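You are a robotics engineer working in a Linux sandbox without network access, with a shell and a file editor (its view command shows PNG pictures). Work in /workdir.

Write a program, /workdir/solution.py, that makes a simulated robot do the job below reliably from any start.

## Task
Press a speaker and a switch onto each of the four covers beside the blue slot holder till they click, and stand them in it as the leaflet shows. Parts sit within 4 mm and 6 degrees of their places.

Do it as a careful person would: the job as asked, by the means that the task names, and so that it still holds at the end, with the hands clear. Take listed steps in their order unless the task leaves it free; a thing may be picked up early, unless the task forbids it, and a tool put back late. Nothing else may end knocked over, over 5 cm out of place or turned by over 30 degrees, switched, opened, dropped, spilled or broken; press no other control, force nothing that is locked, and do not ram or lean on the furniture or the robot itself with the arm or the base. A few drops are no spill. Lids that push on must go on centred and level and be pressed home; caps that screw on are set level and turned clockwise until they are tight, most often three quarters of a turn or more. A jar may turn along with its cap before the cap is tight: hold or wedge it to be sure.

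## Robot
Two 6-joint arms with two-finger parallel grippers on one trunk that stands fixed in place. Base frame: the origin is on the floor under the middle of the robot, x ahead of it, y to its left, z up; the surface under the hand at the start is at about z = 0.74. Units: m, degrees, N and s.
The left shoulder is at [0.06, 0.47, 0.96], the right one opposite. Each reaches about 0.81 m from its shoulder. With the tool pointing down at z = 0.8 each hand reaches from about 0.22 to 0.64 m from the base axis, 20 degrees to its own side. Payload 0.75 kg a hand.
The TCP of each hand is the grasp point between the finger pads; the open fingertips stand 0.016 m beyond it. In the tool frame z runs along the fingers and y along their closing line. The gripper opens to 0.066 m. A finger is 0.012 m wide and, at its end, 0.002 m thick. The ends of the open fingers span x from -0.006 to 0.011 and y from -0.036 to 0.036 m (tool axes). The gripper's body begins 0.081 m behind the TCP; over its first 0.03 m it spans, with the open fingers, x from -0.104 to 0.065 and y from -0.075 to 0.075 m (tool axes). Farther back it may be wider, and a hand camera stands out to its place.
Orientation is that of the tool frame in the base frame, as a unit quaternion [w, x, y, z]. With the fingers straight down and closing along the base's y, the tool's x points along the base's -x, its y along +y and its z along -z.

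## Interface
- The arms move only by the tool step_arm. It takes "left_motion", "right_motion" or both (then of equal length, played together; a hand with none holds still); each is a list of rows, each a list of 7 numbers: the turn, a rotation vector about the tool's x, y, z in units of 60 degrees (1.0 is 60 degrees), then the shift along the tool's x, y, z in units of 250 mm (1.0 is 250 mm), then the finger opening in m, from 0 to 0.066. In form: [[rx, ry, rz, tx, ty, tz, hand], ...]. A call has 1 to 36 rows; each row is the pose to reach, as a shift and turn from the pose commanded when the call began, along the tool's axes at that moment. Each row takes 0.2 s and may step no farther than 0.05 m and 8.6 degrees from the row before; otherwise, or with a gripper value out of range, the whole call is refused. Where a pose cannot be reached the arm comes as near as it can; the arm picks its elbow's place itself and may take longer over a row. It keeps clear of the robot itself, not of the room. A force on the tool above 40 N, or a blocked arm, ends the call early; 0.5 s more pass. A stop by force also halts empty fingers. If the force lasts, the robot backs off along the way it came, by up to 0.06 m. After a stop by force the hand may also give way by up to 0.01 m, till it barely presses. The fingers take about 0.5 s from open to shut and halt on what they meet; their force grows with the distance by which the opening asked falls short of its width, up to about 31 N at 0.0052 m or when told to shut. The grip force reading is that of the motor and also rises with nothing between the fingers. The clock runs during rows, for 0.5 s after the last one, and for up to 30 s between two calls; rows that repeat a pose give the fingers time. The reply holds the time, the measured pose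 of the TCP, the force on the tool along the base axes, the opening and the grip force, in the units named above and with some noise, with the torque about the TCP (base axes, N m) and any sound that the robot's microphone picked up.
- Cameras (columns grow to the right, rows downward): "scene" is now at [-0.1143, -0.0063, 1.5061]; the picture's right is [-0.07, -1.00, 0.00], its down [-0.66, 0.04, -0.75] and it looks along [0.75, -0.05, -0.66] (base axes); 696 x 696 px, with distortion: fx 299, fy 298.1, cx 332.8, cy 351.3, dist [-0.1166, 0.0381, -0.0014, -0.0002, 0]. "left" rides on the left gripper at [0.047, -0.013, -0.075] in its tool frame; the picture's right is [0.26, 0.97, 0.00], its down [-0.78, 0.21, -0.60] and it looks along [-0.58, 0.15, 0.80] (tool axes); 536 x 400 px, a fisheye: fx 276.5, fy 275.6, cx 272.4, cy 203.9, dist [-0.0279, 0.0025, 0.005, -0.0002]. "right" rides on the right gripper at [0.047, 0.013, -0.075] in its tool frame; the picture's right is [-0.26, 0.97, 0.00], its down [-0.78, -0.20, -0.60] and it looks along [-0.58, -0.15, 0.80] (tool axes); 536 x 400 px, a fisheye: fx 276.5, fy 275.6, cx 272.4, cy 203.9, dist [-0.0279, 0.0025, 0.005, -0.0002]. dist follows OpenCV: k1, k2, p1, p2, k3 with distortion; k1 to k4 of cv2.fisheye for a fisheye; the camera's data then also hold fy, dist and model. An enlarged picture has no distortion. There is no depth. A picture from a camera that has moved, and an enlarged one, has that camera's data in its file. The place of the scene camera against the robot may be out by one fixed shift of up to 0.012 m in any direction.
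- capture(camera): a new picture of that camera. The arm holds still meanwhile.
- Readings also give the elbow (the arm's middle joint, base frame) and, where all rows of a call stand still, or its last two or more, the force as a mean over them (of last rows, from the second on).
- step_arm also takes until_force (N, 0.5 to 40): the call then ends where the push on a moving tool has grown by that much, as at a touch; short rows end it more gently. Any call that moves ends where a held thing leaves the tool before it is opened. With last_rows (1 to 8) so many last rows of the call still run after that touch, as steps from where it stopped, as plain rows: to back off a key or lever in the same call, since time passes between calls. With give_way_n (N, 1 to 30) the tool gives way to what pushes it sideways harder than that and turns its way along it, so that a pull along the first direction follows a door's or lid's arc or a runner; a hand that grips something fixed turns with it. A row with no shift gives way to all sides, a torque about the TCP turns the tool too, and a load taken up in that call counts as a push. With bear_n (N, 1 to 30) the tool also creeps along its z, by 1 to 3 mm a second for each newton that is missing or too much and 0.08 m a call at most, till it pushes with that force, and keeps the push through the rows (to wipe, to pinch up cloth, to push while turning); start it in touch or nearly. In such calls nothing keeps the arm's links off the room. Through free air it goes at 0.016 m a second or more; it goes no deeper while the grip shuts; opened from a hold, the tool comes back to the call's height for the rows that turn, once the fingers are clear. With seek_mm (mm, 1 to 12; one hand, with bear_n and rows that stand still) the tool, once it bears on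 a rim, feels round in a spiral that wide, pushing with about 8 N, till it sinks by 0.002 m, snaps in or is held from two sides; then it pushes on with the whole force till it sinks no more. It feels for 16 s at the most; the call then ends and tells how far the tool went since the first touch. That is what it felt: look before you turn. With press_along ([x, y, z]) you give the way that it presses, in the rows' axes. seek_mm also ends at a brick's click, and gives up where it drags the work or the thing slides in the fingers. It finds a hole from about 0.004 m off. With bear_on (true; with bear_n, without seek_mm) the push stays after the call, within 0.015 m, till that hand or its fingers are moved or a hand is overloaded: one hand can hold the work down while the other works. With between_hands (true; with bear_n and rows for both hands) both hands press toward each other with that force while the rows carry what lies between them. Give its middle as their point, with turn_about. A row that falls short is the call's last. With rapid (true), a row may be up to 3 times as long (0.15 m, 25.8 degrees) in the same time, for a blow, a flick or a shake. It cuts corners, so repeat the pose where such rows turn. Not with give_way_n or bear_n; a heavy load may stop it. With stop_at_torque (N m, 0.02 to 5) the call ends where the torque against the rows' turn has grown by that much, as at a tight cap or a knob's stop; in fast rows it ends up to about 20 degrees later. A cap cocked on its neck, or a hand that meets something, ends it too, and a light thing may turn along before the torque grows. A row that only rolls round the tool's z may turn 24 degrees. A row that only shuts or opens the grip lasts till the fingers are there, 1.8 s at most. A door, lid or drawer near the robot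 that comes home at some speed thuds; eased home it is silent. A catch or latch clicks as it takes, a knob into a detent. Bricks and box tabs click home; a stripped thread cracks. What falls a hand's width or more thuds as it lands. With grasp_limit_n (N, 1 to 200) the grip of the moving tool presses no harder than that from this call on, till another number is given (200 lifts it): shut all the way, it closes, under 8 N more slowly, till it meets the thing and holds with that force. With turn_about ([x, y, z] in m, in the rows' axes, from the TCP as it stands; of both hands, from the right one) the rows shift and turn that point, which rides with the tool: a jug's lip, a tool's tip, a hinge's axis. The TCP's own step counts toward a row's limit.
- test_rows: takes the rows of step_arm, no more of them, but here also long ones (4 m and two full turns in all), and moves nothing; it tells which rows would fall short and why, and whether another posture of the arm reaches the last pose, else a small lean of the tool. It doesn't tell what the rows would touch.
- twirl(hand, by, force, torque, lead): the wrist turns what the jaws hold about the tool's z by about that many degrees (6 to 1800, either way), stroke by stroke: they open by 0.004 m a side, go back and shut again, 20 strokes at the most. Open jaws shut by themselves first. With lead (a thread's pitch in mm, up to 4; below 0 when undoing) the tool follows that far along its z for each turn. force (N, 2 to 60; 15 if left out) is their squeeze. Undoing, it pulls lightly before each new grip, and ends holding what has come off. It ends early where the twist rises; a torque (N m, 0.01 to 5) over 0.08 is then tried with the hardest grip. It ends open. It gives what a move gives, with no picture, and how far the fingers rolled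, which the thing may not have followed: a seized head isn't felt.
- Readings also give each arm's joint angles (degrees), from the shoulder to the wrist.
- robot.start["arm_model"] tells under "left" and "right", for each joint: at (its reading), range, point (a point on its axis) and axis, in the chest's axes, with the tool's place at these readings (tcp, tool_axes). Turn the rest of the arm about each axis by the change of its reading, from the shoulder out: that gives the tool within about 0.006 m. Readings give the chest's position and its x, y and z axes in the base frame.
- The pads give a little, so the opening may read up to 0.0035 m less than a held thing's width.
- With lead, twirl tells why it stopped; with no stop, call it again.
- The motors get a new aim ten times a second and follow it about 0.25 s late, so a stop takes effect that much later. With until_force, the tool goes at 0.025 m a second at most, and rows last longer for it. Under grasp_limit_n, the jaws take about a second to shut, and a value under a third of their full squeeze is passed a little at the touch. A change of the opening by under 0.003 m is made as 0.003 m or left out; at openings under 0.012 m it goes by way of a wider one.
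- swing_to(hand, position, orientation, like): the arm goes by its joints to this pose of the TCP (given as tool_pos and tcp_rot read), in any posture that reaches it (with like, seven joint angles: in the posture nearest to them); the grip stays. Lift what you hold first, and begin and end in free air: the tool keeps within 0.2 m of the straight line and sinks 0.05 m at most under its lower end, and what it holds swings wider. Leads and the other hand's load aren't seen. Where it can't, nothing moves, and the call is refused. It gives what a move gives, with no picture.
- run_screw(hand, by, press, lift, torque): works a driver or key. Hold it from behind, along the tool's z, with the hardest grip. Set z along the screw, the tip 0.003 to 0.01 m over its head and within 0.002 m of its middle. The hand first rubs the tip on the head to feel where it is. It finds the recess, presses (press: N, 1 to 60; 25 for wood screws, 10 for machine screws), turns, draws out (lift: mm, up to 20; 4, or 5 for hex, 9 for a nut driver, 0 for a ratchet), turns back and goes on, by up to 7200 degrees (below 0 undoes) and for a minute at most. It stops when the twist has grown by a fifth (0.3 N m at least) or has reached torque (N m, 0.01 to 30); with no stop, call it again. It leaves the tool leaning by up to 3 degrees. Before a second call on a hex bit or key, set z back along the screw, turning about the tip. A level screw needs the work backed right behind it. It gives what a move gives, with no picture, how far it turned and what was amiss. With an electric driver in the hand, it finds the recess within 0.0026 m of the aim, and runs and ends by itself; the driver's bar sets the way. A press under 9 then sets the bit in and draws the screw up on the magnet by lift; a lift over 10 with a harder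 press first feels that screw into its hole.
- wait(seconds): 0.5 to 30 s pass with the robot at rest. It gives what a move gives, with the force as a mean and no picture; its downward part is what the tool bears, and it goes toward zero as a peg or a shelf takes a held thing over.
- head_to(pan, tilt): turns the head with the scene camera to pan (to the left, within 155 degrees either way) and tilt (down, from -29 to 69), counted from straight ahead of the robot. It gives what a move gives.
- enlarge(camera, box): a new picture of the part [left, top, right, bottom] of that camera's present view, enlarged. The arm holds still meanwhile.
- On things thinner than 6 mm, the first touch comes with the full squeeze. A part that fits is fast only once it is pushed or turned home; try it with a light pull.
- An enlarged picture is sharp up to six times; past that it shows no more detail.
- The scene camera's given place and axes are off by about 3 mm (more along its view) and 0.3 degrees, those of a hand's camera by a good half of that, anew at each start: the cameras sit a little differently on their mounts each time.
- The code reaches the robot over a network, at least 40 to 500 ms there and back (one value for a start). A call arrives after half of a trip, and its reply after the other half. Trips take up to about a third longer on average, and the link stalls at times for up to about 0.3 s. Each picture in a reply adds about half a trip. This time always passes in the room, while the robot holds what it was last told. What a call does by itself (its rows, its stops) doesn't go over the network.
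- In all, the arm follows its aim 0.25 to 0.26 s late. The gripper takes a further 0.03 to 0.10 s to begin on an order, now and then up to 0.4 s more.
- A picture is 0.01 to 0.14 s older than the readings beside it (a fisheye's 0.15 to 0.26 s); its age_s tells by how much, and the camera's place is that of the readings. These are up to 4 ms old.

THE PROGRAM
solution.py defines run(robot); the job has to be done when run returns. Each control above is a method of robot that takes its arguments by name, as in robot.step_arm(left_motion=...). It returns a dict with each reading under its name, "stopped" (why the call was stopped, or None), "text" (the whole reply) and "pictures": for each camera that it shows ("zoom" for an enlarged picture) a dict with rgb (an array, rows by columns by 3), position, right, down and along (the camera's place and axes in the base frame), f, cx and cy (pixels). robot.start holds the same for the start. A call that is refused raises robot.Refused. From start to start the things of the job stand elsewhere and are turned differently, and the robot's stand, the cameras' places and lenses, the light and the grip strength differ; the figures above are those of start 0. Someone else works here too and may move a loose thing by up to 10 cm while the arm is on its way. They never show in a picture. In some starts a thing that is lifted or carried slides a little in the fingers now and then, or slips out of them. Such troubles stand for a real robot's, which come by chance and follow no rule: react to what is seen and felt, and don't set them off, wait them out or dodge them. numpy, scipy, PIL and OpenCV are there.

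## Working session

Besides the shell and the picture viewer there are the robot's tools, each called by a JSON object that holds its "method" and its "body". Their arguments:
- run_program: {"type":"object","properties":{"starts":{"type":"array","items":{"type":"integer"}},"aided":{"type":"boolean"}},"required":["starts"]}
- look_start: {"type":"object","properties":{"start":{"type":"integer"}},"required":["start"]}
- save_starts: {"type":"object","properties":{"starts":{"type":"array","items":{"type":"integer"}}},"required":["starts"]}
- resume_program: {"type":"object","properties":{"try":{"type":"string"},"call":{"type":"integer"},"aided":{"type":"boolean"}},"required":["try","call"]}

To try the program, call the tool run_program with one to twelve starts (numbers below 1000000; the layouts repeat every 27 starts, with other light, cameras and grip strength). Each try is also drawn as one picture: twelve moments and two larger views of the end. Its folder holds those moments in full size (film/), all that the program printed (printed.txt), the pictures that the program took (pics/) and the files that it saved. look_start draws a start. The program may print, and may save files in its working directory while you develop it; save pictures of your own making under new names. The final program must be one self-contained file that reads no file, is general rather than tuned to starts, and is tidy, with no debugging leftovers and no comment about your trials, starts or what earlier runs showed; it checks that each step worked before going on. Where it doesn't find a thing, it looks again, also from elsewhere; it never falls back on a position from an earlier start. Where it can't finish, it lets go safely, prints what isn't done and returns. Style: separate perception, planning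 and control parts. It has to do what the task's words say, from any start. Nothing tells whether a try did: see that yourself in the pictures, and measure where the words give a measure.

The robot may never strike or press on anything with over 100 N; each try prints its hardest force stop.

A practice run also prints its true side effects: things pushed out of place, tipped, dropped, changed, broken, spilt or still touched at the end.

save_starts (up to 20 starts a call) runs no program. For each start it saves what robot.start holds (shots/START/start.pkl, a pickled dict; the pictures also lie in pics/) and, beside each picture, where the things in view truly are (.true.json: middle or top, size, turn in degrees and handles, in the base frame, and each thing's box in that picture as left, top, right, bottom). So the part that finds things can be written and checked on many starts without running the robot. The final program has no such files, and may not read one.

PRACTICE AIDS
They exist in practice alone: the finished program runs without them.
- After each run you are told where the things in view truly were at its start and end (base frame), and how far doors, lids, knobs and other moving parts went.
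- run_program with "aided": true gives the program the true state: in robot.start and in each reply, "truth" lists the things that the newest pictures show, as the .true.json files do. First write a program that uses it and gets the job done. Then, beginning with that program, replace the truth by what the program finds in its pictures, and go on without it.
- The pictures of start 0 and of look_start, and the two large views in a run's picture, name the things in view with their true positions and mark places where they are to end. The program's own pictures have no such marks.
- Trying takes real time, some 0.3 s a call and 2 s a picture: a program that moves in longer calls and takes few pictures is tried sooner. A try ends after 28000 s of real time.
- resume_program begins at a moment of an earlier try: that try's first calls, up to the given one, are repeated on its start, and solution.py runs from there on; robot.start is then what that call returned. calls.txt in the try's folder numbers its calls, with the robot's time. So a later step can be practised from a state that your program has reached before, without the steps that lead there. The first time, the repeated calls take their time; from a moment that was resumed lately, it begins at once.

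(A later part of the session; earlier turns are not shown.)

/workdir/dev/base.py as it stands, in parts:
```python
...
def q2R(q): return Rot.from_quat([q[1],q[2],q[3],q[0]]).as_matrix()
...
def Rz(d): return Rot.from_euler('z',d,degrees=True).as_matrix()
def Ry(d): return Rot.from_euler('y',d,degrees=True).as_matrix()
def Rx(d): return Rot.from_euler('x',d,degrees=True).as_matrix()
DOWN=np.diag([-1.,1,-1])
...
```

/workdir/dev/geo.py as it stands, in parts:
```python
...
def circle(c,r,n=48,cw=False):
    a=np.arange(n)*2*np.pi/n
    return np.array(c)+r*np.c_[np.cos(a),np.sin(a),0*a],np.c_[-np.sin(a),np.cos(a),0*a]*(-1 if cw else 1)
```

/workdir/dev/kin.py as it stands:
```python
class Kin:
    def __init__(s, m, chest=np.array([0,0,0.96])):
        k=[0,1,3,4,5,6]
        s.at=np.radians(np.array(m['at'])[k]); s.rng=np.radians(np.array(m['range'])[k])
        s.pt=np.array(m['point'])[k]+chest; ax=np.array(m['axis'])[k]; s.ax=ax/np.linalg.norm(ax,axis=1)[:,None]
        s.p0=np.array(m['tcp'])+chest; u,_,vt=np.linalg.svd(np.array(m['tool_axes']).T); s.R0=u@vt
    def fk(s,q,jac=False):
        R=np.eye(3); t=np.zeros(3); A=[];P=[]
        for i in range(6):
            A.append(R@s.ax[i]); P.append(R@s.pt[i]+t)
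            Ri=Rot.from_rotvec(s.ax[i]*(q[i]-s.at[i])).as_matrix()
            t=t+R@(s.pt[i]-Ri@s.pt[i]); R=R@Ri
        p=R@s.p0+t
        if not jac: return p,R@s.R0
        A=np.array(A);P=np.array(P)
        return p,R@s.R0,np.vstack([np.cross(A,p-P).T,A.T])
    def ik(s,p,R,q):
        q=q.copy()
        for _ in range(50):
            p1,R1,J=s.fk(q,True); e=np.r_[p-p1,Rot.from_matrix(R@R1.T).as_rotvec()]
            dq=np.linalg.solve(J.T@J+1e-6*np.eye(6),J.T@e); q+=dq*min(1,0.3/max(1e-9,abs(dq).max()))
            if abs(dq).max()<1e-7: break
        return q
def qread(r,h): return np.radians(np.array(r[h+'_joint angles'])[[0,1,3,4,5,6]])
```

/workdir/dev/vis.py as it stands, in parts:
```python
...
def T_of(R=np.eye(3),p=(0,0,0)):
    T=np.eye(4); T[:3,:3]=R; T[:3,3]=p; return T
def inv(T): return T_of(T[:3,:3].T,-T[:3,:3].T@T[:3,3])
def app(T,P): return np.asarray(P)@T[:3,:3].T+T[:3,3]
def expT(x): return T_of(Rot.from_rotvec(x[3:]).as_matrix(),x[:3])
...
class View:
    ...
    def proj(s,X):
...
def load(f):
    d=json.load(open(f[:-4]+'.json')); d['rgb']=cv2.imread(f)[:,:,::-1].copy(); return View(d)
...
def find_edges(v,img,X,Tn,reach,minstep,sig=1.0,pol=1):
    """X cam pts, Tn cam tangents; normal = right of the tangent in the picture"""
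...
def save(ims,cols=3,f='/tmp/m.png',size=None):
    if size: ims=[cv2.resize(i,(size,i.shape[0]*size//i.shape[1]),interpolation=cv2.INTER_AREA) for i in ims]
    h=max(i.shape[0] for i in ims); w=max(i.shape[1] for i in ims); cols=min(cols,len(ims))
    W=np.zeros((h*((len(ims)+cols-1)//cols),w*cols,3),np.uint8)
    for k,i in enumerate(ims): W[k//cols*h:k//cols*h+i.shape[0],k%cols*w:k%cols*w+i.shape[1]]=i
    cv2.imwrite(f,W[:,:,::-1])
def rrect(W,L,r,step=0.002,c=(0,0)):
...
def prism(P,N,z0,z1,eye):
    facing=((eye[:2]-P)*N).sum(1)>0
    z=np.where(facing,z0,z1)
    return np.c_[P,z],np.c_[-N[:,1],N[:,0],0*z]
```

View /tmp/m1.png

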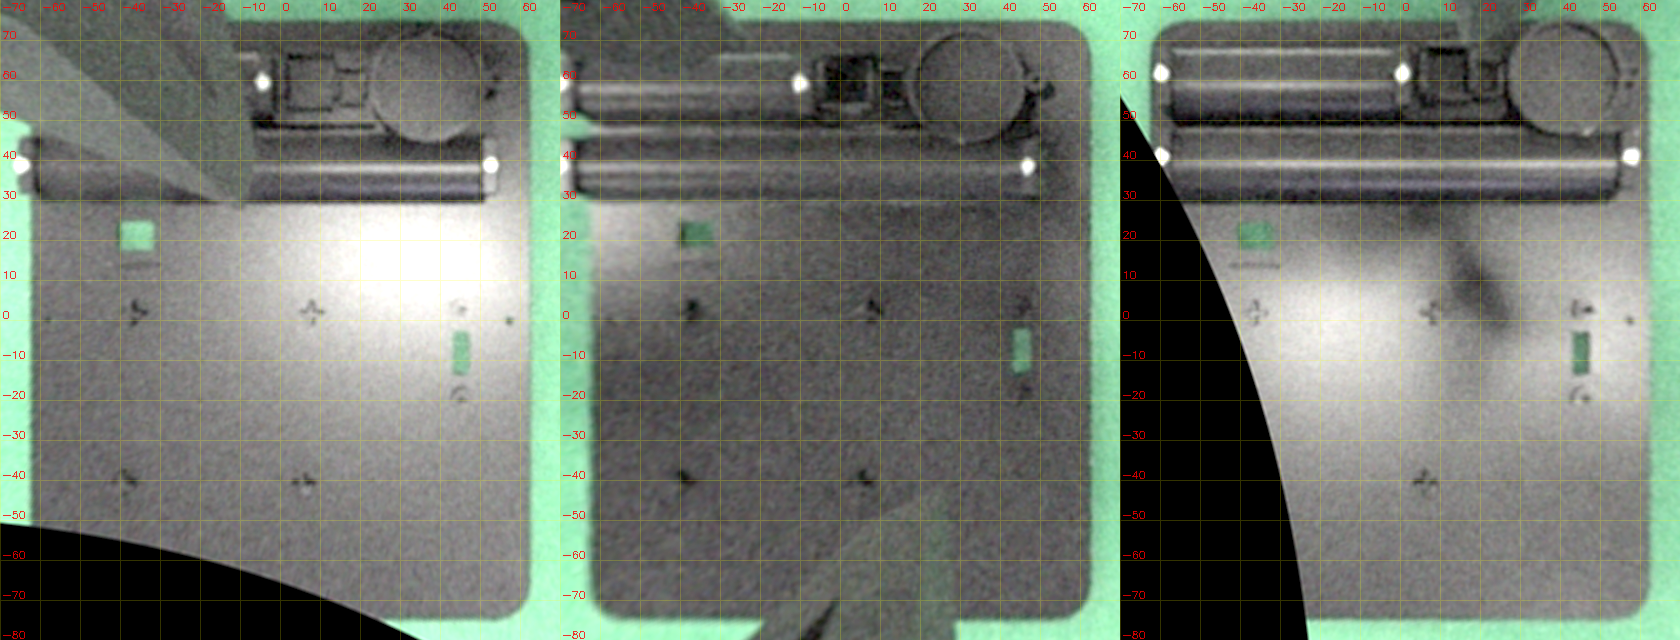

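View /tmp/m.png

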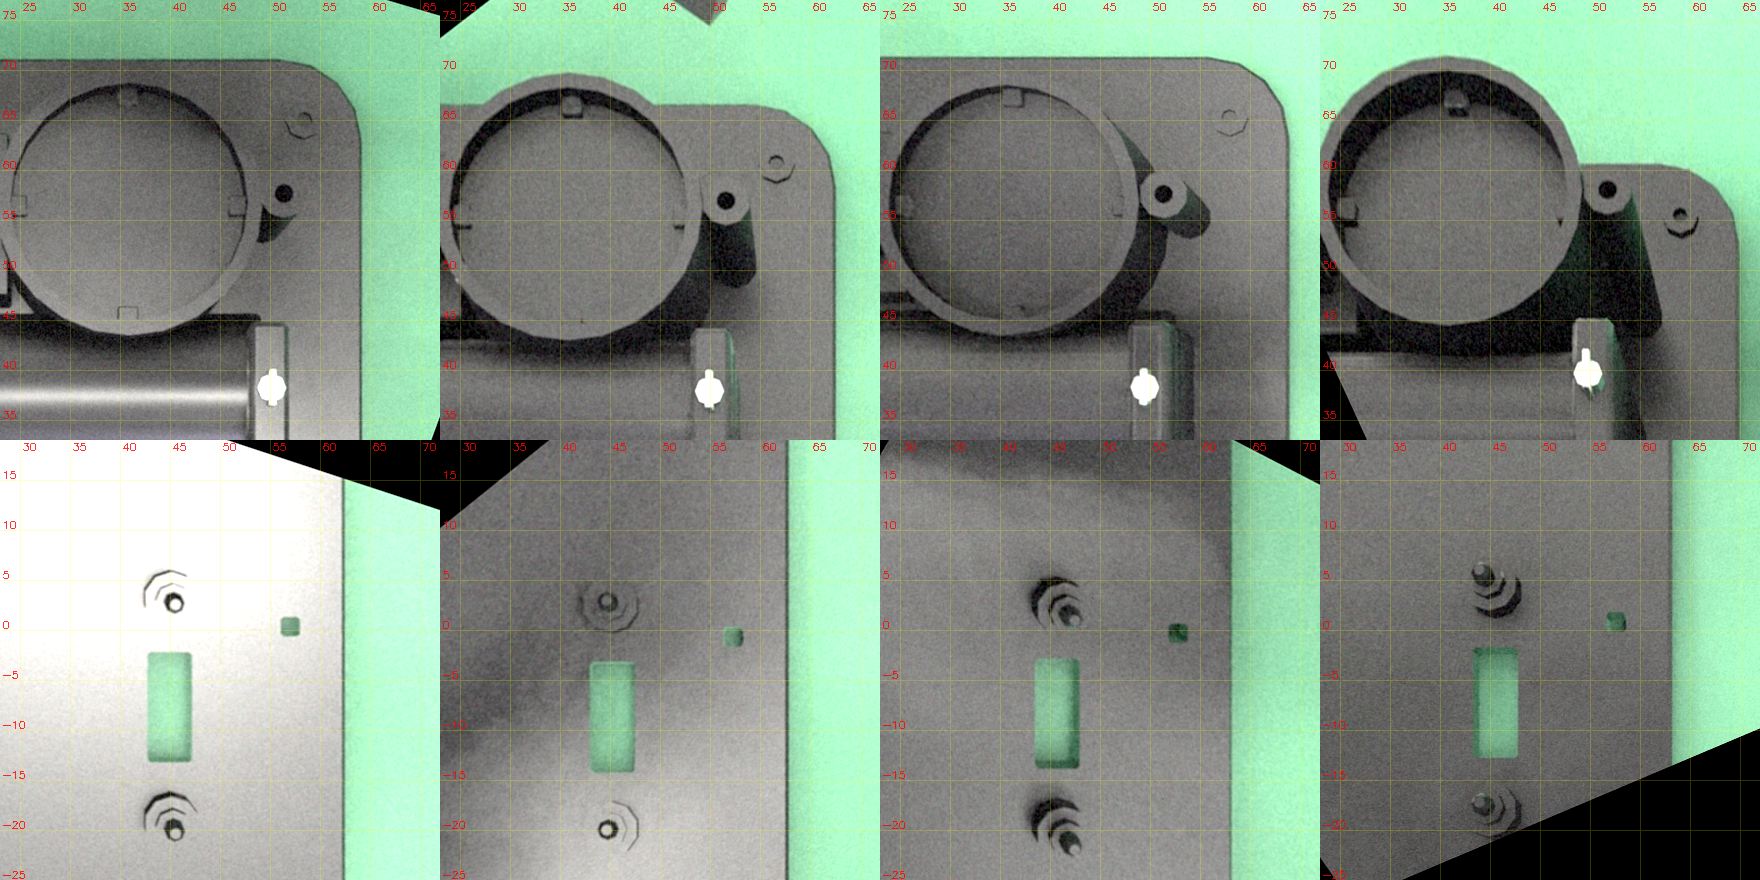

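```bash
cd /workdir; cat > /tmp/t.py <<'EOF'
exec(open('dev/geo.py').read())
def qest(K,r,h):
    qr=qread(r,h); q=qr.copy()
    for _ in range(2):
        p,R,J=K.fk(q,True)
        A=np.vstack([J[:3]/1e-4,J[3:]/1.5e-3,np.eye(6)/np.radians(.04)])
        b=np.r_[(r[h+'_tool_pos']-p)/1e-4,Rot.from_matrix(q2R(r[h+'_tcp_rot'])@R.T).as_rotvec()/1.5e-3,(qr-q)/np.radians(.04)]
        q=q+np.linalg.lstsq(A,b,rcond=None)[0]
    return q
for k in (1,2,3,4):
  am,L=pickle.load(open(f'runs/005_start{k}/log.pkl','rb'))
  for h in('left','right'):
    K=Kin(am[h]); Q=[];C=[];E=[]
    for r in L:
        q=qest(K,r,h); c=K.ik(*r['cmd'][h],q); p,R=K.fk(qread(r,h))
        Q.append(np.degrees(q));C.append(np.degrees(c));E.append(np.r_[(p-r[h+'_tool_pos'])*1e3,Rot.from_matrix(q2R(r[h+'_tcp_rot'])@R.T).as_rotvec(degrees=True)])
    Q=np.array(Q);C=np.array(C)
    if k==1 and h=='left':
        print('fk err',np.mean(E,0),np.std(E,0))
        for i in range(1,28): print('W' if 'wait' in L[i] else ' ', 'dc',C[i]-C[i-1],'dq',Q[i]-Q[i-1],'c-q',C[i]-Q[i])
    E=(C-Q)[1:]; D=np.diff(Q,axis=0)
    up=[E[D[:,j]>0.15,j] for j in range(6)]; dn=[E[D[:,j]<-0.15,j] for j in range(6)]
    print(k,h,'half',np.array([(np.mean(a)-np.mean(b))/2 for a,b in zip(up,dn)]),'mid',np.array([(np.mean(a)+np.mean(b))/2 for a,b in zip(up,dn)]),'sd',np.array([(np.std(a)+np.std(b))/2 for a,b in zip(up,dn)]))
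EOF
python3 /tmp/t.py
```

```text
fk err [ 0.05 -0.   -0.04  0.01 -0.01 -0.01] [0.2  0.22 0.3  0.06 0.05 0.06]
  dc [-1.8  -0.61  1.57 -0.34 -0.02 -4.33] dq [-1.66  0.04  1.07 -0.1  -0.03 -4.09] c-q [-0.23  0.12  0.52 -0.31 -0.52 -0.22]
W dc [ 0.  0. -0. -0.  0.  0.] dq [-0.02  0.01  0.14 -0.01  0.02 -0.  ] c-q [-0.22  0.11  0.38 -0.3  -0.54 -0.21]
  dc [-0.12 -0.04  0.02 -0.24 -0.24 -0.06] dq [-0.1   0.01  0.05 -0.5  -0.08 -0.2 ] c-q [-0.24  0.06  0.35 -0.04 -0.7  -0.08]
  dc [-0.26 -0.06  0.18 -0.1  -0.05 -0.24] dq [-0.27  0.01  0.23 -0.   -0.08 -0.31] c-q [-0.23 -0.01  0.3  -0.13 -0.67 -0.01]
  dc [ 3.82  1.39 -4.26  3.62  1.15  7.05] dq [ 3.46  0.9  -3.4   3.3   0.95  6.5 ] c-q [ 0.13  0.48 -0.56  0.19 -0.46  0.54]
  dc [ 0.25  0.28 -0.13  0.22  0.23  0.02] dq [ 0.29  0.23 -0.12  0.09  0.01  0.41] c-q [ 0.09  0.52 -0.56  0.32 -0.24  0.15]
  dc [ 0.06  0.07 -0.02  0.19  0.3   0.1 ] dq [ 0.07  0.22 -0.37  0.28  0.71  0.1 ] c-q [ 0.09  0.37 -0.21  0.23 -0.66  0.15]
  dc [-1.16 -1.42  2.3   1.36  1.36 -3.88] dq [-0.94  0.04  1.03  1.42  1.6  -3.61] c-q [-0.14 -1.09  1.05  0.17 -0.89 -0.12]
  dc [ 0.01 -0.06 -0.26  0.17  0.14 -0.09] dq [-0.05 -0.03  0.07  0.08  0.19 -0.1 ] c-q [-0.08 -1.12  0.72  0.25 -0.95 -0.11]
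  dc [ 0.3  -0.27 -0.22  0.22  0.11 -0.28] dq [ 0.05  0.   -0.    0.32  0.1  -0.39] c-q [ 0.18 -1.38  0.5   0.15 -0.93 -0.01]
  dc [ 0.21  2.3  -0.07 -1.44  0.08  5.27] dq [ 0.29  0.39  0.02 -1.21  0.01  4.89] c-q [ 0.1   0.52  0.42 -0.08 -0.86  0.37]
W dc [-0.  0. -0. -0.  0.  0.] dq [ 0.06  0.03  0.01 -0.1  -0.01 -0.  ] c-q [ 0.04  0.49  0.41  0.02 -0.85  0.38]
  dc [ 0.    0.01 -0.24  0.17  0.12  0.29] dq [ 0.01  0.08 -0.02  0.11  0.    0.32] c-q [ 0.04  0.42  0.19  0.08 -0.73  0.35]
  dc [ 0.02  0.1  -0.01  0.12  0.21  0.09] dq [-0.01  0.24 -0.01 -0.02  0.32  0.49] c-q [ 0.07  0.28  0.19  0.22 -0.84 -0.05]
  dc [ 0.29 -3.16  0.06 -6.85 -1.39 -7.89] dq [ 0.35 -1.12 -0.04 -6.5  -1.   -7.52] c-q [ 0.01 -1.77  0.3  -0.14 -1.23 -0.42]
  dc [ 0.2  -0.23 -0.   -0.24  0.17 -0.21] dq [ 0.12 -0.26 -0.03 -0.31 -0.   -0.71] c-q [ 0.09 -1.74  0.32 -0.07 -1.06  0.08]
  dc [ 0.01 -0.23 -0.2  -0.07  0.02 -0.16] dq [ 0.09 -0.15 -0.01 -0.15 -0.03  0.03] c-q [ 0.02 -1.82  0.14  0.02 -1.01 -0.1 ]
  dc [-4.29  1.96  1.35  4.62 -1.27  5.74] dq [-4.11 -0.17  0.67  4.48 -1.08  5.2 ] c-q [-0.16  0.31  0.82  0.15 -1.2   0.43]
  dc [-0.09  0.06  0.3   0.16  0.21  0.27] dq [-0.16 -0.01  0.51  0.4  -0.1   0.29] c-q [-0.08  0.38  0.6  -0.09 -0.89  0.41]
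  dc [-0.21  0.18  0.26  0.28  0.12  0.17] dq [-0.12  0.04  0.35  0.11  0.02  0.32] c-q [-0.18  0.52  0.52  0.09 -0.79  0.27]
  dc [ 3.54  0.99 -2.35  2.67 -4.19 -4.82] dq [ 3.18  1.03 -1.7   2.4  -3.52 -4.21] c-q [ 0.18  0.48 -0.13  0.36 -1.45 -0.35]
W dc [-0.  0. -0. -0.  0. -0.] dq [ 0.09  0.07 -0.14  0.19 -0.2  -0.41] c-q [ 0.1   0.41  0.01  0.17 -1.25  0.06]
  dc [ 0.09  0.22 -0.16  0.01 -0.1  -0.21] dq [ 0.01  0.02 -0.04  0.01 -0.05  0.  ] c-q [ 0.17  0.6  -0.11  0.17 -1.31 -0.15]
  dc [ 0.26  0.12 -0.    0.27 -0.06 -0.27] dq [ 0.31  0.07 -0.06  0.21 -0.46 -0.09] c-q [ 0.12  0.66 -0.06  0.23 -0.91 -0.33]
  dc [ 0.24  0.   -0.   -8.23  7.27 -0.08] dq [ 0.14  0.21  0.01 -7.71  6.61 -0.51] c-q [ 0.22  0.45 -0.07 -0.29 -0.25  0.1 ]
  dc [ 0.3   0.01 -0.24 -0.08  0.23 -0.11] dq [ 0.4   0.04 -0.03 -0.26  0.37  0.01] c-q [ 0.12  0.42 -0.28 -0.1  -0.39 -0.02]
  dc [ 0.22  0.25 -0.29 -0.1   0.21 -0.12] dq [ 0.04  0.15 -0.18  0.05  0.14 -0.22] c-q [ 0.29  0.51 -0.38 -0.25 -0.33  0.09]
1 left half [0.14 0.96 0.42 0.16 0.18 0.18] mid [-0.03 -0.53  0.2   0.02 -0.83  0.14] sd [0.07 0.4  0.21 0.12 0.25 0.19]
1 right half [0.2  1.12 0.32 0.16 0.2  0.04] mid [ 0.   -0.47 -0.    0.   -0.61 -0.03] sd [0.12 0.12 0.15 0.18 0.17 0.19]
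2 left half [0.08 1.17 0.33 0.19 0.13 0.11] mid [-0.01 -0.51  0.02 -0.14 -0.64  0.14] sd [0.08 0.19 0.18 0.13 0.2  0.17]
2 right half [0.2  1.23 0.35 0.14 0.24 0.16] mid [ 0.06 -0.49  0.22 -0.07 -0.81  0.19] sd [0.08 0.16 0.32 0.15 0.28 0.15]
3 left half [0.18 1.16 0.34 0.15 0.27 0.16] mid [-0.02 -0.59  0.01  0.26 -0.63 -0.09] sd [0.13 0.1  0.2  0.16 0.24 0.22]
3 right half [0.16 1.2  0.38 0.27 0.15 0.11] mid [ 0.04 -0.27  0.17 -0.27 -0.91  0.23] sd [0.09 0.14 0.21 0.11 0.2  0.25]
4 left half [0.14 1.17 0.44 0.21 0.29 0.17] mid [-0.02 -0.41  0.2   0.02 -0.87 -0.09] sd [0.08 0.12 0.19 0.13 0.23 0.23]
4 right half [0.15 1.13 0.38 0.22 0.16 0.24] mid [ 0.04 -0.46  0.1   0.04 -0.7   0.11] sd [0.07 0.11 0.17 0.17 0.19 0.16]
```

```bash
cd /workdir; cat >> dev/kin.py <<'EOF'
def qest(K,r,h):
    qr=qread(r,h); q=qr.copy()
    for _ in range(2):
        p,R,J=K.fk(q,True)
        A=np.vstack([J[:3]/1e-4,J[3:]/1.5e-3,np.eye(6)/np.radians(.04)])
        b=np.r_[(r[h+'_tool_pos']-p)/1e-4,Rot.from_matrix(q2R(r[h+'_tcp_rot'])@R.T).as_rotvec()/1.5e-3,(qr-q)/np.radians(.04)]
        q=q+np.linalg.lstsq(A,b,rcond=None)[0]
    return q
def tilt(yaw,pitch=0,roll=0): return Rz(yaw)@Ry(-pitch)@Rx(roll)@DOWN
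def startno():
    import os; return int(os.getcwd().split('start')[-1])
EOF
cat > dev/e5.py <<'EOF'
def run(robot):
    s=robot.start; H=('left','right'); job=startno()//27
    K={h:Kin(s['arm_model'][h]) for h in H}
    cmd={h:(np.array(s[h+'_tool_pos']),DOWN.copy()) for h in H}
    log=[]
    def play(P):
        kw={}
        for h in P:
            p0,R0=cmd[h]
            kw[h+'_motion']=[[float(x) for x in list(Rot.from_matrix(R0.T@R).as_rotvec(degrees=True)/60)+list(R0.T@(p-p0)/.25)+[0.066]] for p,R in P[h]]
            cmd[h]=P[h][-1]
        r=robot.step_arm(rapid=True,**kw); r['cmd']=dict(cmd); r['path']=P; log.append(r); return r
    def go(T,hold=1):
        D={h:(T[h][0]-cmd[h][0],Rot.from_matrix(cmd[h][1].T@T[h][1]).as_rotvec()) for h in T}
        n=int(max(1,*[np.ceil(np.linalg.norm(d)/0.06) for d,_ in D.values()],*[np.ceil(np.linalg.norm(r)/0.3) for _,r in D.values()]))
        return play({h:[(cmd[h][0]+D[h][0]*k/n,cmd[h][1]@Rot.from_rotvec(D[h][1]*k/n).as_matrix()) for k in list(range(1,n+1))+[n]*hold] for h in T})
    def cap(h):
        r=robot.capture(camera=h); log[-1].setdefault('pics',{})[h]=r['pictures'][h]
    T0={'left':(np.array([0.36,0.22,0.86]),DOWN),'right':(np.array([0.42,-0.10,0.82]),tilt(0,-15))}
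    if job<2:
        r=go(T0,2); q0={h:K[h].ik(*T0[h],qread(r,h)) for h in H}
        J=lambda dqs:play({h:[K[h].fk(q0[h]+np.radians(d))[:2] for d in dqs] for h in H})
    if job==0:
        amp=np.array([0.8,2.0,1.2,1,1,1])*[1,-1,1,1,1,1]
        J([-amp,-amp,-amp])
        for i,t in enumerate(np.r_[np.linspace(-1,1,33)[1:],np.linspace(1,-1,33)[1:]]):
            J([amp*t,amp*t])
            if i%2: cap('right')
    if job==1:
        S=np.array([0.17,1.15,0.38,0.2,0.22,0.15]); z=np.zeros(6)
        J([S*a*(-1)**i for i,a in enumerate(np.repeat([2,1.8,1.6,1.4,1.2,1.1,1,.9],1)) for _ in(0,1)]+[z])
        for n in (1,2):
          for a in (0,0.15,0.3,0.5,0.8,1.2):
            for sg in (1,1,-1,-1):
                c=np.array(log[-1].get('c',z))
                J([sg*(S+a)]*n+[z]); log[-1]['pulse']=(n,a,sg)
    if job>=2:
        rng=np.random.default_rng(job)
        go({'left':(np.array([0.30,0.30,0.98]),DOWN)})
        for p,y,t in [([.38,-.08,.86],0,0),([.38,-.24,.86],0,0),([.30,-.26,.84],60,-10),([.52,-.24,.88],0,10),([.55,-.10,.88],30,25),([.36,-.02,.84],90,10),([.36,-.06,.84],40,-20),([.45,-.25,.84],-60,0),([.42,-.22,.84],120,0),([.33,-.15,.92],0,30),([.40,-.12,.82],-30,0),([.58,-.22,.84],20,15),([.40,-.10,.95],45,0),([.40,-.25,.82],45,-25)]:
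            go({'right':(np.array(p),tilt(y,t))},2); cap('right')
        go({'right':(np.array([0.30,-0.35,0.98]),DOWN)})
        for p,y,t in [([.36,.02,.86],-60,0),([.36,.05,.84],-90,15),([.45,.10,.86],-90,15),([.33,.0,.84],-20,0),([.38,.0,.84],-60,25),([.50,.05,.88],-45,30),([.35,.15,.95],-60,20),([.30,.02,.82],-45,0),([.40,.05,.90],0,45),([.30,.10,.90],-50,40)]:
            go({'left':(np.array(p),tilt(y,t))},2); cap('left')
    pickle.dump((s['arm_model'],log),open('log.pkl','wb'))
EOF
cat dev/base.py dev/kin.py dev/e5.py > solution.py
```

```text
(no output)
```

{"method": "run_program", "body": {"starts": [0,27,54,81]}}

```text
start 0: the program ran to its end; ended at 72 s after 98 calls; force stops 0; side effects: none; picture: runs/007_start0/film.png
truly, at the start (base frame, m): bare safe cover middle [0.399, -0.056, 0.749], turned -87.0 degrees; bare safe cover middle [0.402, -0.232, 0.749], turned -159.0 degrees; bare safe cover middle [0.603, -0.055, 0.749], turned -84.0 degrees; bare safe cover middle [0.626, -0.212, 0.749], turned -93.0 degrees; green safe speaker middle [0.4, 0.172, 0.756], turned -90.0 degrees; silver power switch middle [0.307, 0.181, 0.743], turned -80.0 degrees; green safe speaker middle [0.4, 0.136, 0.756], turned -90.0 degrees; silver power switch middle [0.302, 0.112, 0.743], turned 73.0 degrees; green safe speaker middle [0.4, 0.1, 0.756], turned -90.0 degrees; silver power switch middle [0.302, 0.053, 0.743], turned 77.0 degrees; green safe speaker middle [0.4, 0.064, 0.756], turned -90.0 degrees; silver power switch middle [0.358, 0.064, 0.757], turned -90.0 degrees; white parts board middle [0.378, 0.118, 0.747], turned -90.0 degrees; grey tray middle [0.415, 0.305, 0.751], turned -90.0 degrees
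truly, at the end (base frame, m): bare safe cover middle [0.399, -0.056, 0.749], turned -87.0 degrees; bare safe cover middle [0.402, -0.232, 0.749], turned -159.0 degrees; bare safe cover middle [0.603, -0.055, 0.749], turned -84.0 degrees; bare safe cover middle [0.626, -0.212, 0.749], turned -93.0 degrees; green safe speaker middle [0.4, 0.172, 0.756], turned -90.0 degrees; silver power switch middle [0.307, 0.181, 0.743], turned -80.0 degrees; green safe speaker middle [0.4, 0.136, 0.756], turned -90.0 degrees; silver power switch middle [0.302, 0.112, 0.743], turned 73.0 degrees; green safe speaker middle [0.4, 0.1, 0.756], turned -90.0 degrees; silver power switch middle [0.302, 0.053, 0.743], turned 77.0 degrees; green safe speaker middle [0.4, 0.064, 0.756], turned -90.0 degrees; silver power switch middle [0.358, 0.064, 0.757], turned -90.0 degrees; grey tray middle [0.415, 0.305, 0.751], turned -90.0 degrees; white parts board middle [0.378, 0.118, 0.747], turned -90.0 degrees; green test cell middle [0.66, 0.34, 0.765], turned -90.0 degrees; yellow cloth middle [0.452, 0.537, 0.756], its own corners [[0.421, 0.619, 0.741], [0.372, 0.531, 0.76], [0.416, 0.433, 0.741], [0.537, 0.543, 0.741]], 30% lying open

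start 27: the program ran to its end; ended at 59 s after 50 calls; force stops 0; side effects: none; picture: runs/007_start27/film.png
truly, at the start (base frame, m): bare safe cover middle [0.399, -0.056, 0.749], turned -87.0 degrees; bare safe cover middle [0.402, -0.232, 0.749], turned -159.0 degrees; bare safe cover middle [0.603, -0.055, 0.749], turned -84.0 degrees; bare safe cover middle [0.626, -0.212, 0.749], turned -93.0 degrees; green safe speaker middle [0.4, 0.172, 0.756], turned -90.0 degrees; silver power switch middle [0.307, 0.181, 0.743], turned -80.0 degrees; green safe speaker middle [0.4, 0.136, 0.756], turned -90.0 degrees; silver power switch middle [0.302, 0.112, 0.743], turned 73.0 degrees; green safe speaker middle [0.4, 0.1, 0.756], turned -90.0 degrees; silver power switch middle [0.302, 0.053, 0.743], turned 77.0 degrees; green safe speaker middle [0.4, 0.064, 0.756], turned -90.0 degrees; silver power switch middle [0.358, 0.064, 0.757], turned -90.0 degrees; white parts board middle [0.378, 0.118, 0.747], turned -90.0 degrees; grey tray middle [0.415, 0.305, 0.751], turned -90.0 degrees
truly, at the end (base frame, m): bare safe cover middle [0.399, -0.056, 0.749], turned -87.0 degrees; bare safe cover middle [0.402, -0.232, 0.749], turned -159.0 degrees; bare safe cover middle [0.603, -0.055, 0.749], turned -84.0 degrees; bare safe cover middle [0.626, -0.212, 0.749], turned -93.0 degrees; green safe speaker middle [0.4, 0.172, 0.756], turned -90.0 degrees; silver power switch middle [0.307, 0.181, 0.743], turned -80.0 degrees; green safe speaker middle [0.4, 0.136, 0.756], turned -90.0 degrees; silver power switch middle [0.302, 0.112, 0.743], turned 73.0 degrees; green safe speaker middle [0.4, 0.1, 0.756], turned -90.0 degrees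; silver power switch middle [0.302, 0.053, 0.743], turned 77.0 degrees; green safe speaker middle [0.4, 0.064, 0.756], turned -90.0 degrees; silver power switch middle [0.358, 0.064, 0.757], turned -90.0 degrees; grey tray middle [0.415, 0.305, 0.751], turned -90.0 degrees; white parts board middle [0.378, 0.118, 0.747], turned -90.0 degrees; green test cell middle [0.66, 0.34, 0.765], turned -90.0 degrees; green test cell middle [0.615, 0.43, 0.765], turned -90.0 degrees

start 54: the program ran to its end; ended at 54 s after 50 calls; force stops 0; side effects: none; picture: runs/007_start54/film.png
truly, at the start (base frame, m): bare safe cover middle [0.399, -0.056, 0.749], turned -87.0 degrees; bare safe cover middle [0.402, -0.232, 0.749], turned -159.0 degrees; bare safe cover middle [0.603, -0.055, 0.749], turned -84.0 degrees; bare safe cover middle [0.626, -0.212, 0.749], turned -93.0 degrees; green safe speaker middle [0.4, 0.172, 0.756], turned -90.0 degrees; silver power switch middle [0.307, 0.181, 0.743], turned -80.0 degrees; green safe speaker middle [0.4, 0.136, 0.756], turned -90.0 degrees; silver power switch middle [0.302, 0.112, 0.743], turned 73.0 degrees; green safe speaker middle [0.4, 0.1, 0.756], turned -90.0 degrees; silver power switch middle [0.302, 0.053, 0.743], turned 77.0 degrees; green safe speaker middle [0.4, 0.064, 0.756], turned -90.0 degrees; silver power switch middle [0.358, 0.064, 0.757], turned -90.0 degrees; white parts board middle [0.378, 0.118, 0.747], turned -90.0 degrees; grey tray middle [0.415, 0.305, 0.751], turned -90.0 degrees
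truly, at the end (base frame, m): bare safe cover middle [0.399, -0.056, 0.749], turned -87.0 degrees; bare safe cover middle [0.402, -0.232, 0.749], turned -159.0 degrees; bare safe cover middle [0.603, -0.055, 0.749], turned -84.0 degrees; bare safe cover middle [0.626, -0.212, 0.749], turned -93.0 degrees; green safe speaker middle [0.4, 0.172, 0.756], turned -90.0 degrees; silver power switch middle [0.307, 0.181, 0.743], turned -80.0 degrees; green safe speaker middle [0.4, 0.136, 0.756], turned -90.0 degrees; silver power switch middle [0.302, 0.112, 0.743], turned 73.0 degrees; green safe speaker middle [0.4, 0.1, 0.756], turned -90.0 degrees; silver power switch middle [0.302, 0.053, 0.743], turned 77.0 degrees; green safe speaker middle [0.4, 0.064, 0.756], turned -90.0 degrees; silver power switch middle [0.358, 0.064, 0.757], turned -90.0 degrees; white parts board middle [0.378, 0.118, 0.747], turned -90.0 degrees; grey tray middle [0.415, 0.305, 0.751], turned -90.0 degrees; green circuit board middle [0.535, -0.467, 0.752], turned -90.0 degrees; red door shell middle [0.535, -0.634, 0.748], turned -90.0 degrees

start 81: the program ran to its end; ended at 60 s after 50 calls; force stops 0; side effects: none; picture: runs/007_start81/film.png
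truly, at the start (base frame, m): bare safe cover middle [0.399, -0.056, 0.749], turned -87.0 degrees; bare safe cover middle [0.402, -0.232, 0.749], turned -159.0 degrees; bare safe cover middle [0.603, -0.055, 0.749], turned -84.0 degrees; bare safe cover middle [0.626, -0.212, 0.749], turned -93.0 degrees; green safe speaker middle [0.4, 0.172, 0.756], turned -90.0 degrees; silver power switch middle [0.307, 0.181, 0.743], turned -80.0 degrees; green safe speaker middle [0.4, 0.136, 0.756], turned -90.0 degrees; silver power switch middle [0.302, 0.112, 0.743], turned 73.0 degrees; green safe speaker middle [0.4, 0.1, 0.756], turned -90.0 degrees; silver power switch middle [0.302, 0.053, 0.743], turned 77.0 degrees; green safe speaker middle [0.4, 0.064, 0.756], turned -90.0 degrees; silver power switch middle [0.358, 0.064, 0.757], turned -90.0 degrees; white parts board middle [0.378, 0.118, 0.747], turned -90.0 degrees; grey tray middle [0.415, 0.305, 0.751], turned -90.0 degrees; green test cell middle [0.66, 0.34, 0.765], turned -90.0 degrees; green test cell middle [0.615, 0.43, 0.765], turned -90.0 degrees
truly, at the end (base frame, m): bare safe cover middle [0.399, -0.056, 0.749], turned -87.0 degrees; bare safe cover middle [0.402, -0.232, 0.749], turned -159.0 degrees; bare safe cover middle [0.603, -0.055, 0.749], turned -84.0 degrees; bare safe cover middle [0.626, -0.212, 0.749], turned -93.0 degrees; green safe speaker middle [0.4, 0.172, 0.756], turned -90.0 degrees; silver power switch middle [0.307, 0.181, 0.743], turned -80.0 degrees; green safe speaker middle [0.4, 0.136, 0.756], turned -90.0 degrees; silver power switch middle [0.302, 0.112, 0.743], turned 73.0 degrees; green safe speaker middle [0.4, 0.1, 0.756], turned -90.0 degrees; silver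 power switch middle [0.302, 0.053, 0.743], turned 77.0 degrees; green safe speaker middle [0.4, 0.064, 0.756], turned -90.0 degrees; silver power switch middle [0.358, 0.064, 0.757], turned -90.0 degrees; white parts board middle [0.378, 0.118, 0.747], turned -90.0 degrees; grey tray middle [0.415, 0.305, 0.751], turned -90.0 degrees; green circuit board middle [0.535, -0.467, 0.752], turned -90.0 degrees; red door shell middle [0.535, -0.634, 0.748], turned -90.0 degrees
```

```bash
cd /workdir; cat >> dev/geo.py <<'EOF'
def plot(series,w=420,h=300,title=''):
    im=np.full((h,w,3),255,np.uint8); X=np.concatenate([s[0] for s in series]);Y=np.concatenate([s[1] for s in series])
    x0,x1,y0,y1=X.min(),X.max()+1e-9,Y.min(),Y.max()+1e-9
    for k,(x,y) in enumerate(series):
        P=np.c_[10+(np.array(x)-x0)/(x1-x0)*(w-20),h-10-(np.array(y)-y0)/(y1-y0)*(h-35)].astype(np.int32); c=[(200,0,0),(0,130,0),(0,0,220),(0,0,0),(200,120,0),(150,0,150)][k%6]
        cv2.polylines(im,[P],False,c,1,cv2.LINE_AA)
        for p in P: cv2.circle(im,tuple(p),2,c,-1)
    cv2.putText(im,'%s x %.2f..%.2f y %.2f..%.2f'%(title,x0,x1,y0,y1),(5,15),0,0.45,(0,0,0)); return im
MOUNT={'right':T_of(np.array([[-.2564,.9666,0],[-.7755,-.2058,-.5969],[-.5769,-.1531,.8023]]).T,[.0472,.0126,-.0756]),'left':T_of(np.array([[.2564,.9666,0],[-.7755,.2058,-.5969],[-.5769,.1531,.8023]]).T,[.0472,-.0126,-.0748])}
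def fit_cover(v,T,reaches=(25,25,15,10,6,3,2,2)):
    img=v.rgb[...,1].astype(float)-v.rgb[...,0]
    for reach in reaches:
        P,Tn=prism(*rrect(.125,.15,.008),0,.0015,inv(T)[:3,3])
        e,n,ok,b=find_edges(v,img,app(T,P),Tn@T[:3,:3].T,reach,4)
        res=lambda x:((v.proj(app(T@expT(x),P[ok]))-e[ok])*n[ok]).sum(1)
        r=least_squares(lambda x:np.r_[res(x),x[3:]*reach*3],np.zeros(6),loss='cauchy',f_scale=reach/6,x_scale=[1e-3]*3+[1e-2]*3); T=T@expT(r.x)
    rr=res(np.zeros(6)); return T,(abs(rr)<.4).sum(),np.median(abs(rr)) if len(rr) else 9
EOF
cat > /tmp/t.py <<'EOF'
exec(open('dev/geo.py').read())
am,L=pickle.load(open(f'runs/007_start0/log.pkl','rb'))
S={}
for h in('left','right'):
    K=Kin(am[h]); Q=np.array([qest(K,r,h) for r in L[1:]]); C=np.array([K.ik(*r['cmd'][h],q) for r,q in zip(L[1:],Q)])
    S[h]=np.degrees(C-C.mean(0)),np.degrees(Q-C.mean(0))
ims=[plot([(S[h][0][:,j],S[h][1][:,j]) for h in S],title='J%d'%(j+1)) for j in range(6)]
Tw=T_of(Rz(-87),[0.399,-0.056,0.7403]); E=[]
for r in L:
    if 'pics' in r:
        v=View(r['pics']['right']); T,n,m=fit_cover(v,inv(v.T)@Tw); A=v.T@inv(MOUNT['right']); B=Tw@inv(T)@inv(MOUNT['right'])
        E.append(np.r_[(B[:3,3]-A[:3,3])*1e3,Rot.from_matrix(B[:3,:3]@A[:3,:3].T).as_rotvec(degrees=True)])
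E=np.array(E); x=np.arange(len(E))
ims+=[plot([(x,E[:,j]-E[0,j]) for j in range(3)],title='dp'),plot([(x,E[:,j]-E[0,j]) for j in range(3,6)],title='dr')]
save(ims,4)
am,L=pickle.load(open(f'runs/007_start27/log.pkl','rb'))
for h in('left','right'):
    K=Kin(am[h]); Q=np.degrees([qest(K,r,h) for r in L])
    if h=='left':
      for i in range(2,len(L)): print(L[i]['pulse'],Q[i]-Q[1])
EOF
python3 /tmp/t.py
```

```text
(1, 0, 1) [ 0.01 -0.   -0.01  0.12  0.3   0.01]
(1, 0, 1) [ 0.   -0.01 -0.01  0.01  0.32  0.1 ]
(1, 0, -1) [-0.07 -0.05 -0.01  0.02  0.12 -0.1 ]
(1, 0, -1) [-0.06 -0.05 -0.02  0.02  0.09 -0.01]
(1, 0.15, 1) [ 0.01 -0.01 -0.03  0.14  0.29  0.21]
(1, 0.15, 1) [ 0.02 -0.02 -0.01  0.12  0.2   0.3 ]
(1, 0.15, -1) [-0.09 -0.05 -0.03  0.01  0.21  0.  ]
(1, 0.15, -1) [-0.11 -0.05 -0.05 -0.    0.09  0.  ]
(1, 0.3, 1) [ 0.09 -0.03 -0.    0.11  0.43  0.31]
(1, 0.3, 1) [ 0.09 -0.02  0.   -0.09  0.52  0.29]
(1, 0.3, -1) [-0.16 -0.03 -0.14  0.22  0.19 -0.09]
(1, 0.3, -1) [-0.06 -0.04 -0.3  -0.07  0.32  0.1 ]
(1, 0.5, 1) [ 0.2   0.04 -0.03  0.21  0.6   0.4 ]
(1, 0.5, 1) [0.17 0.1  0.03 0.11 0.42 0.41]
(1, 0.5, -1) [-0.23  0.08 -0.17  0.09 -0.06 -0.19]
(1, 0.5, -1) [-0.13  0.05 -0.23  0.13 -0.09 -0.1 ]
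(1, 0.8, 1) [0.08 0.25 0.18 0.3  0.52 0.31]
(1, 0.8, 1) [0.09 0.29 0.24 0.23 0.18 0.22]
(1, 0.8, -1) [-0.31  0.09 -0.53  0.    0.   -0.2 ]
(1, 0.8, -1) [-0.14  0.01 -0.57 -0.26  0.03  0.21]
(1, 1.2, 1) [0.22 0.5  0.4  0.14 0.41 0.31]
(1, 1.2, 1) [0.09 0.5  0.34 0.31 0.52 0.4 ]
(1, 1.2, -1) [-0.22 -0.45 -0.42 -0.06 -0.1   0.01]
(1, 1.2, -1) [-0.13 -0.48 -0.42 -0.12 -0.21 -0.2 ]
(2, 0, 1) [ 0.09  0.03 -0.19 -0.08  0.21  0.41]
(2, 0, 1) [ 0.08  0.05 -0.12  0.11  0.27  0.31]
(2, 0, -1) [-0.06 -0.07 -0.09 -0.07 -0.12  0.2 ]
(2, 0, -1) [-0.07 -0.07 -0.13  0.13 -0.03  0.02]
(2, 0.15, 1) [ 0.15  0.33 -0.11  0.21  0.49  0.09]
(2, 0.15, 1) [ 0.09  0.31  0.07  0.2   0.18 -0.  ]
(2, 0.15, -1) [-0.15  0.05 -0.27  0.02  0.3  -0.01]
(2, 0.15, -1) [-0.06  0.02 -0.29 -0.1   0.21  0.1 ]
(2, 0.3, 1) [0.21 0.32 0.11 0.12 0.4  0.41]
(2, 0.3, 1) [0.06 0.4  0.09 0.23 0.29 0.21]
(2, 0.3, -1) [-0.08  0.06 -0.48 -0.19  0.11 -0.1 ]
(2, 0.3, -1) [-0.15  0.04 -0.52 -0.07  0.08 -0.21]
(2, 0.5, 1) [0.09 0.41 0.38 0.3  0.5  0.4 ]
(2, 0.5, 1) [0.1  0.44 0.36 0.13 0.42 0.41]
(2, 0.5, -1) [-0.21 -0.17 -0.51 -0.2  -0.11 -0.1 ]
(2, 0.5, -1) [-0.27 -0.29 -0.54  0.03 -0.02 -0.09]
(2, 0.8, 1) [0.17 0.79 0.52 0.09 0.52 0.21]
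(2, 0.8, 1) [0.11 0.86 0.44 0.33 0.43 0.01]
(2, 0.8, -1) [-0.27 -0.65 -0.31 -0.16 -0.42 -0.09]
(2, 0.8, -1) [-0.26 -0.67 -0.58 -0.16  0.02 -0.09]
(2, 1.2, 1) [0.15 1.09 0.08 0.33 0.79 0.3 ]
(2, 1.2, 1) [0.36 1.19 0.28 0.02 0.49 0.8 ]
(2, 1.2, -1) [-0.14 -0.8  -0.51 -0.25 -0.3  -0.1 ]
(2, 1.2, -1) [-0.36 -0.8  -0.7  -0.08 -0.19 -0.3 ]
```

View /tmp/m.png

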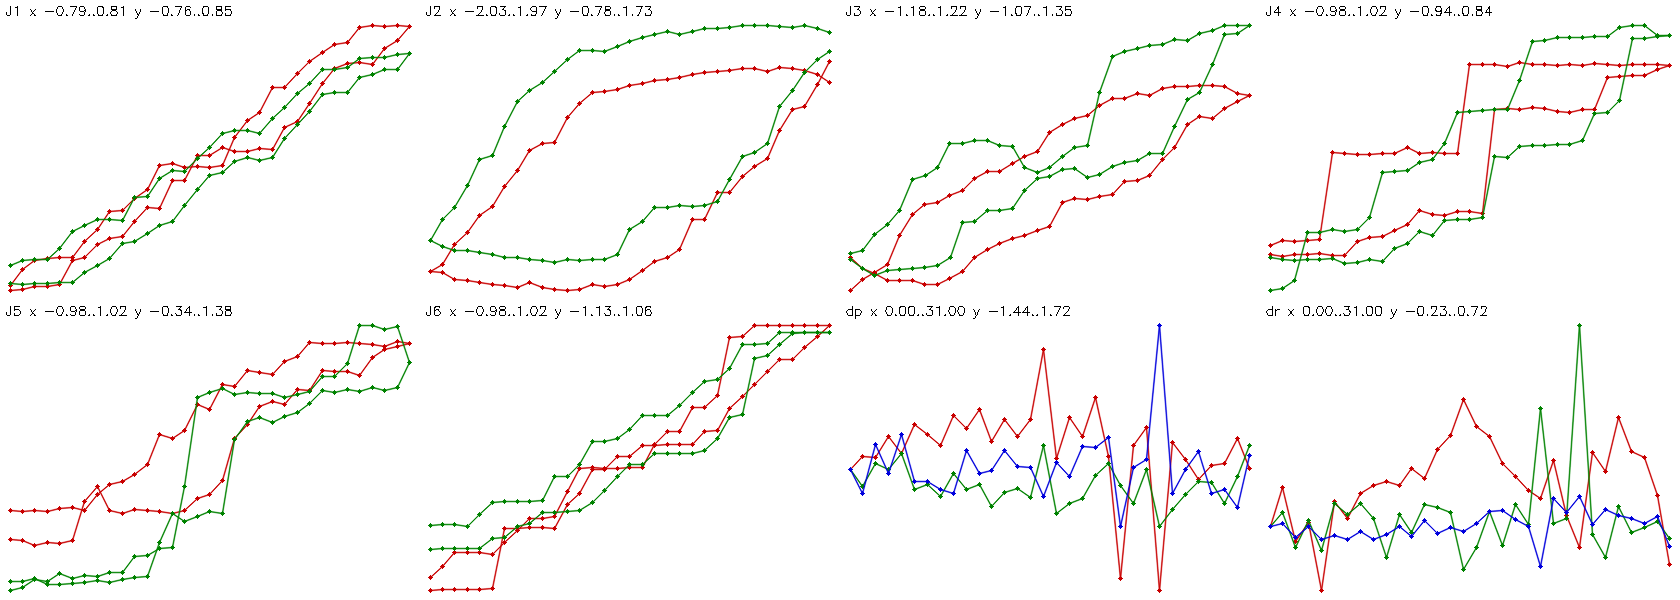

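```bash
cd /workdir; cat > /tmp/t.py <<'EOF'
exec(open('dev/geo.py').read())
am,L=pickle.load(open(f'runs/007_start0/log.pkl','rb'))
ims=[]
L=L[1:]
t=np.r_[-1,np.linspace(-1,1,33)[1:],np.linspace(1,-1,33)[1:]]
for h in('left','right'):
    K=Kin(am[h]); Q=np.degrees([qread(r,h) for r in L])
    P=np.array([r[h+'_tool_pos'] for r in L]); C=np.array([r['cmd'][h][0] for r in L])
    a=np.arctan2(P[0,1]-K.pt[0,1],P[0,0]-K.pt[0,0]); B=Rz(np.degrees(a))
    E=(P-C)@B*1e3
    ER=np.array([Rot.from_matrix(q2R(r[h+'_tcp_rot'])@r['cmd'][h][1].T).as_rotvec(degrees=True) for r in L])@B
    ims+=[plot([(t,E[:,j])],title=h+' pos '+'rtz'[j],w=300,h=220) for j in range(3)]+[plot([(t,ER[:,j])],title='rot '+'rtz'[j],w=300,h=220) for j in range(3)]
    ims+=[plot([(t,Q[:,j])],title='J%d'%(j+1),w=300,h=220) for j in range(6)]
save(ims,6)
EOF
python3 /tmp/t.py
```

```text
(no output)
```

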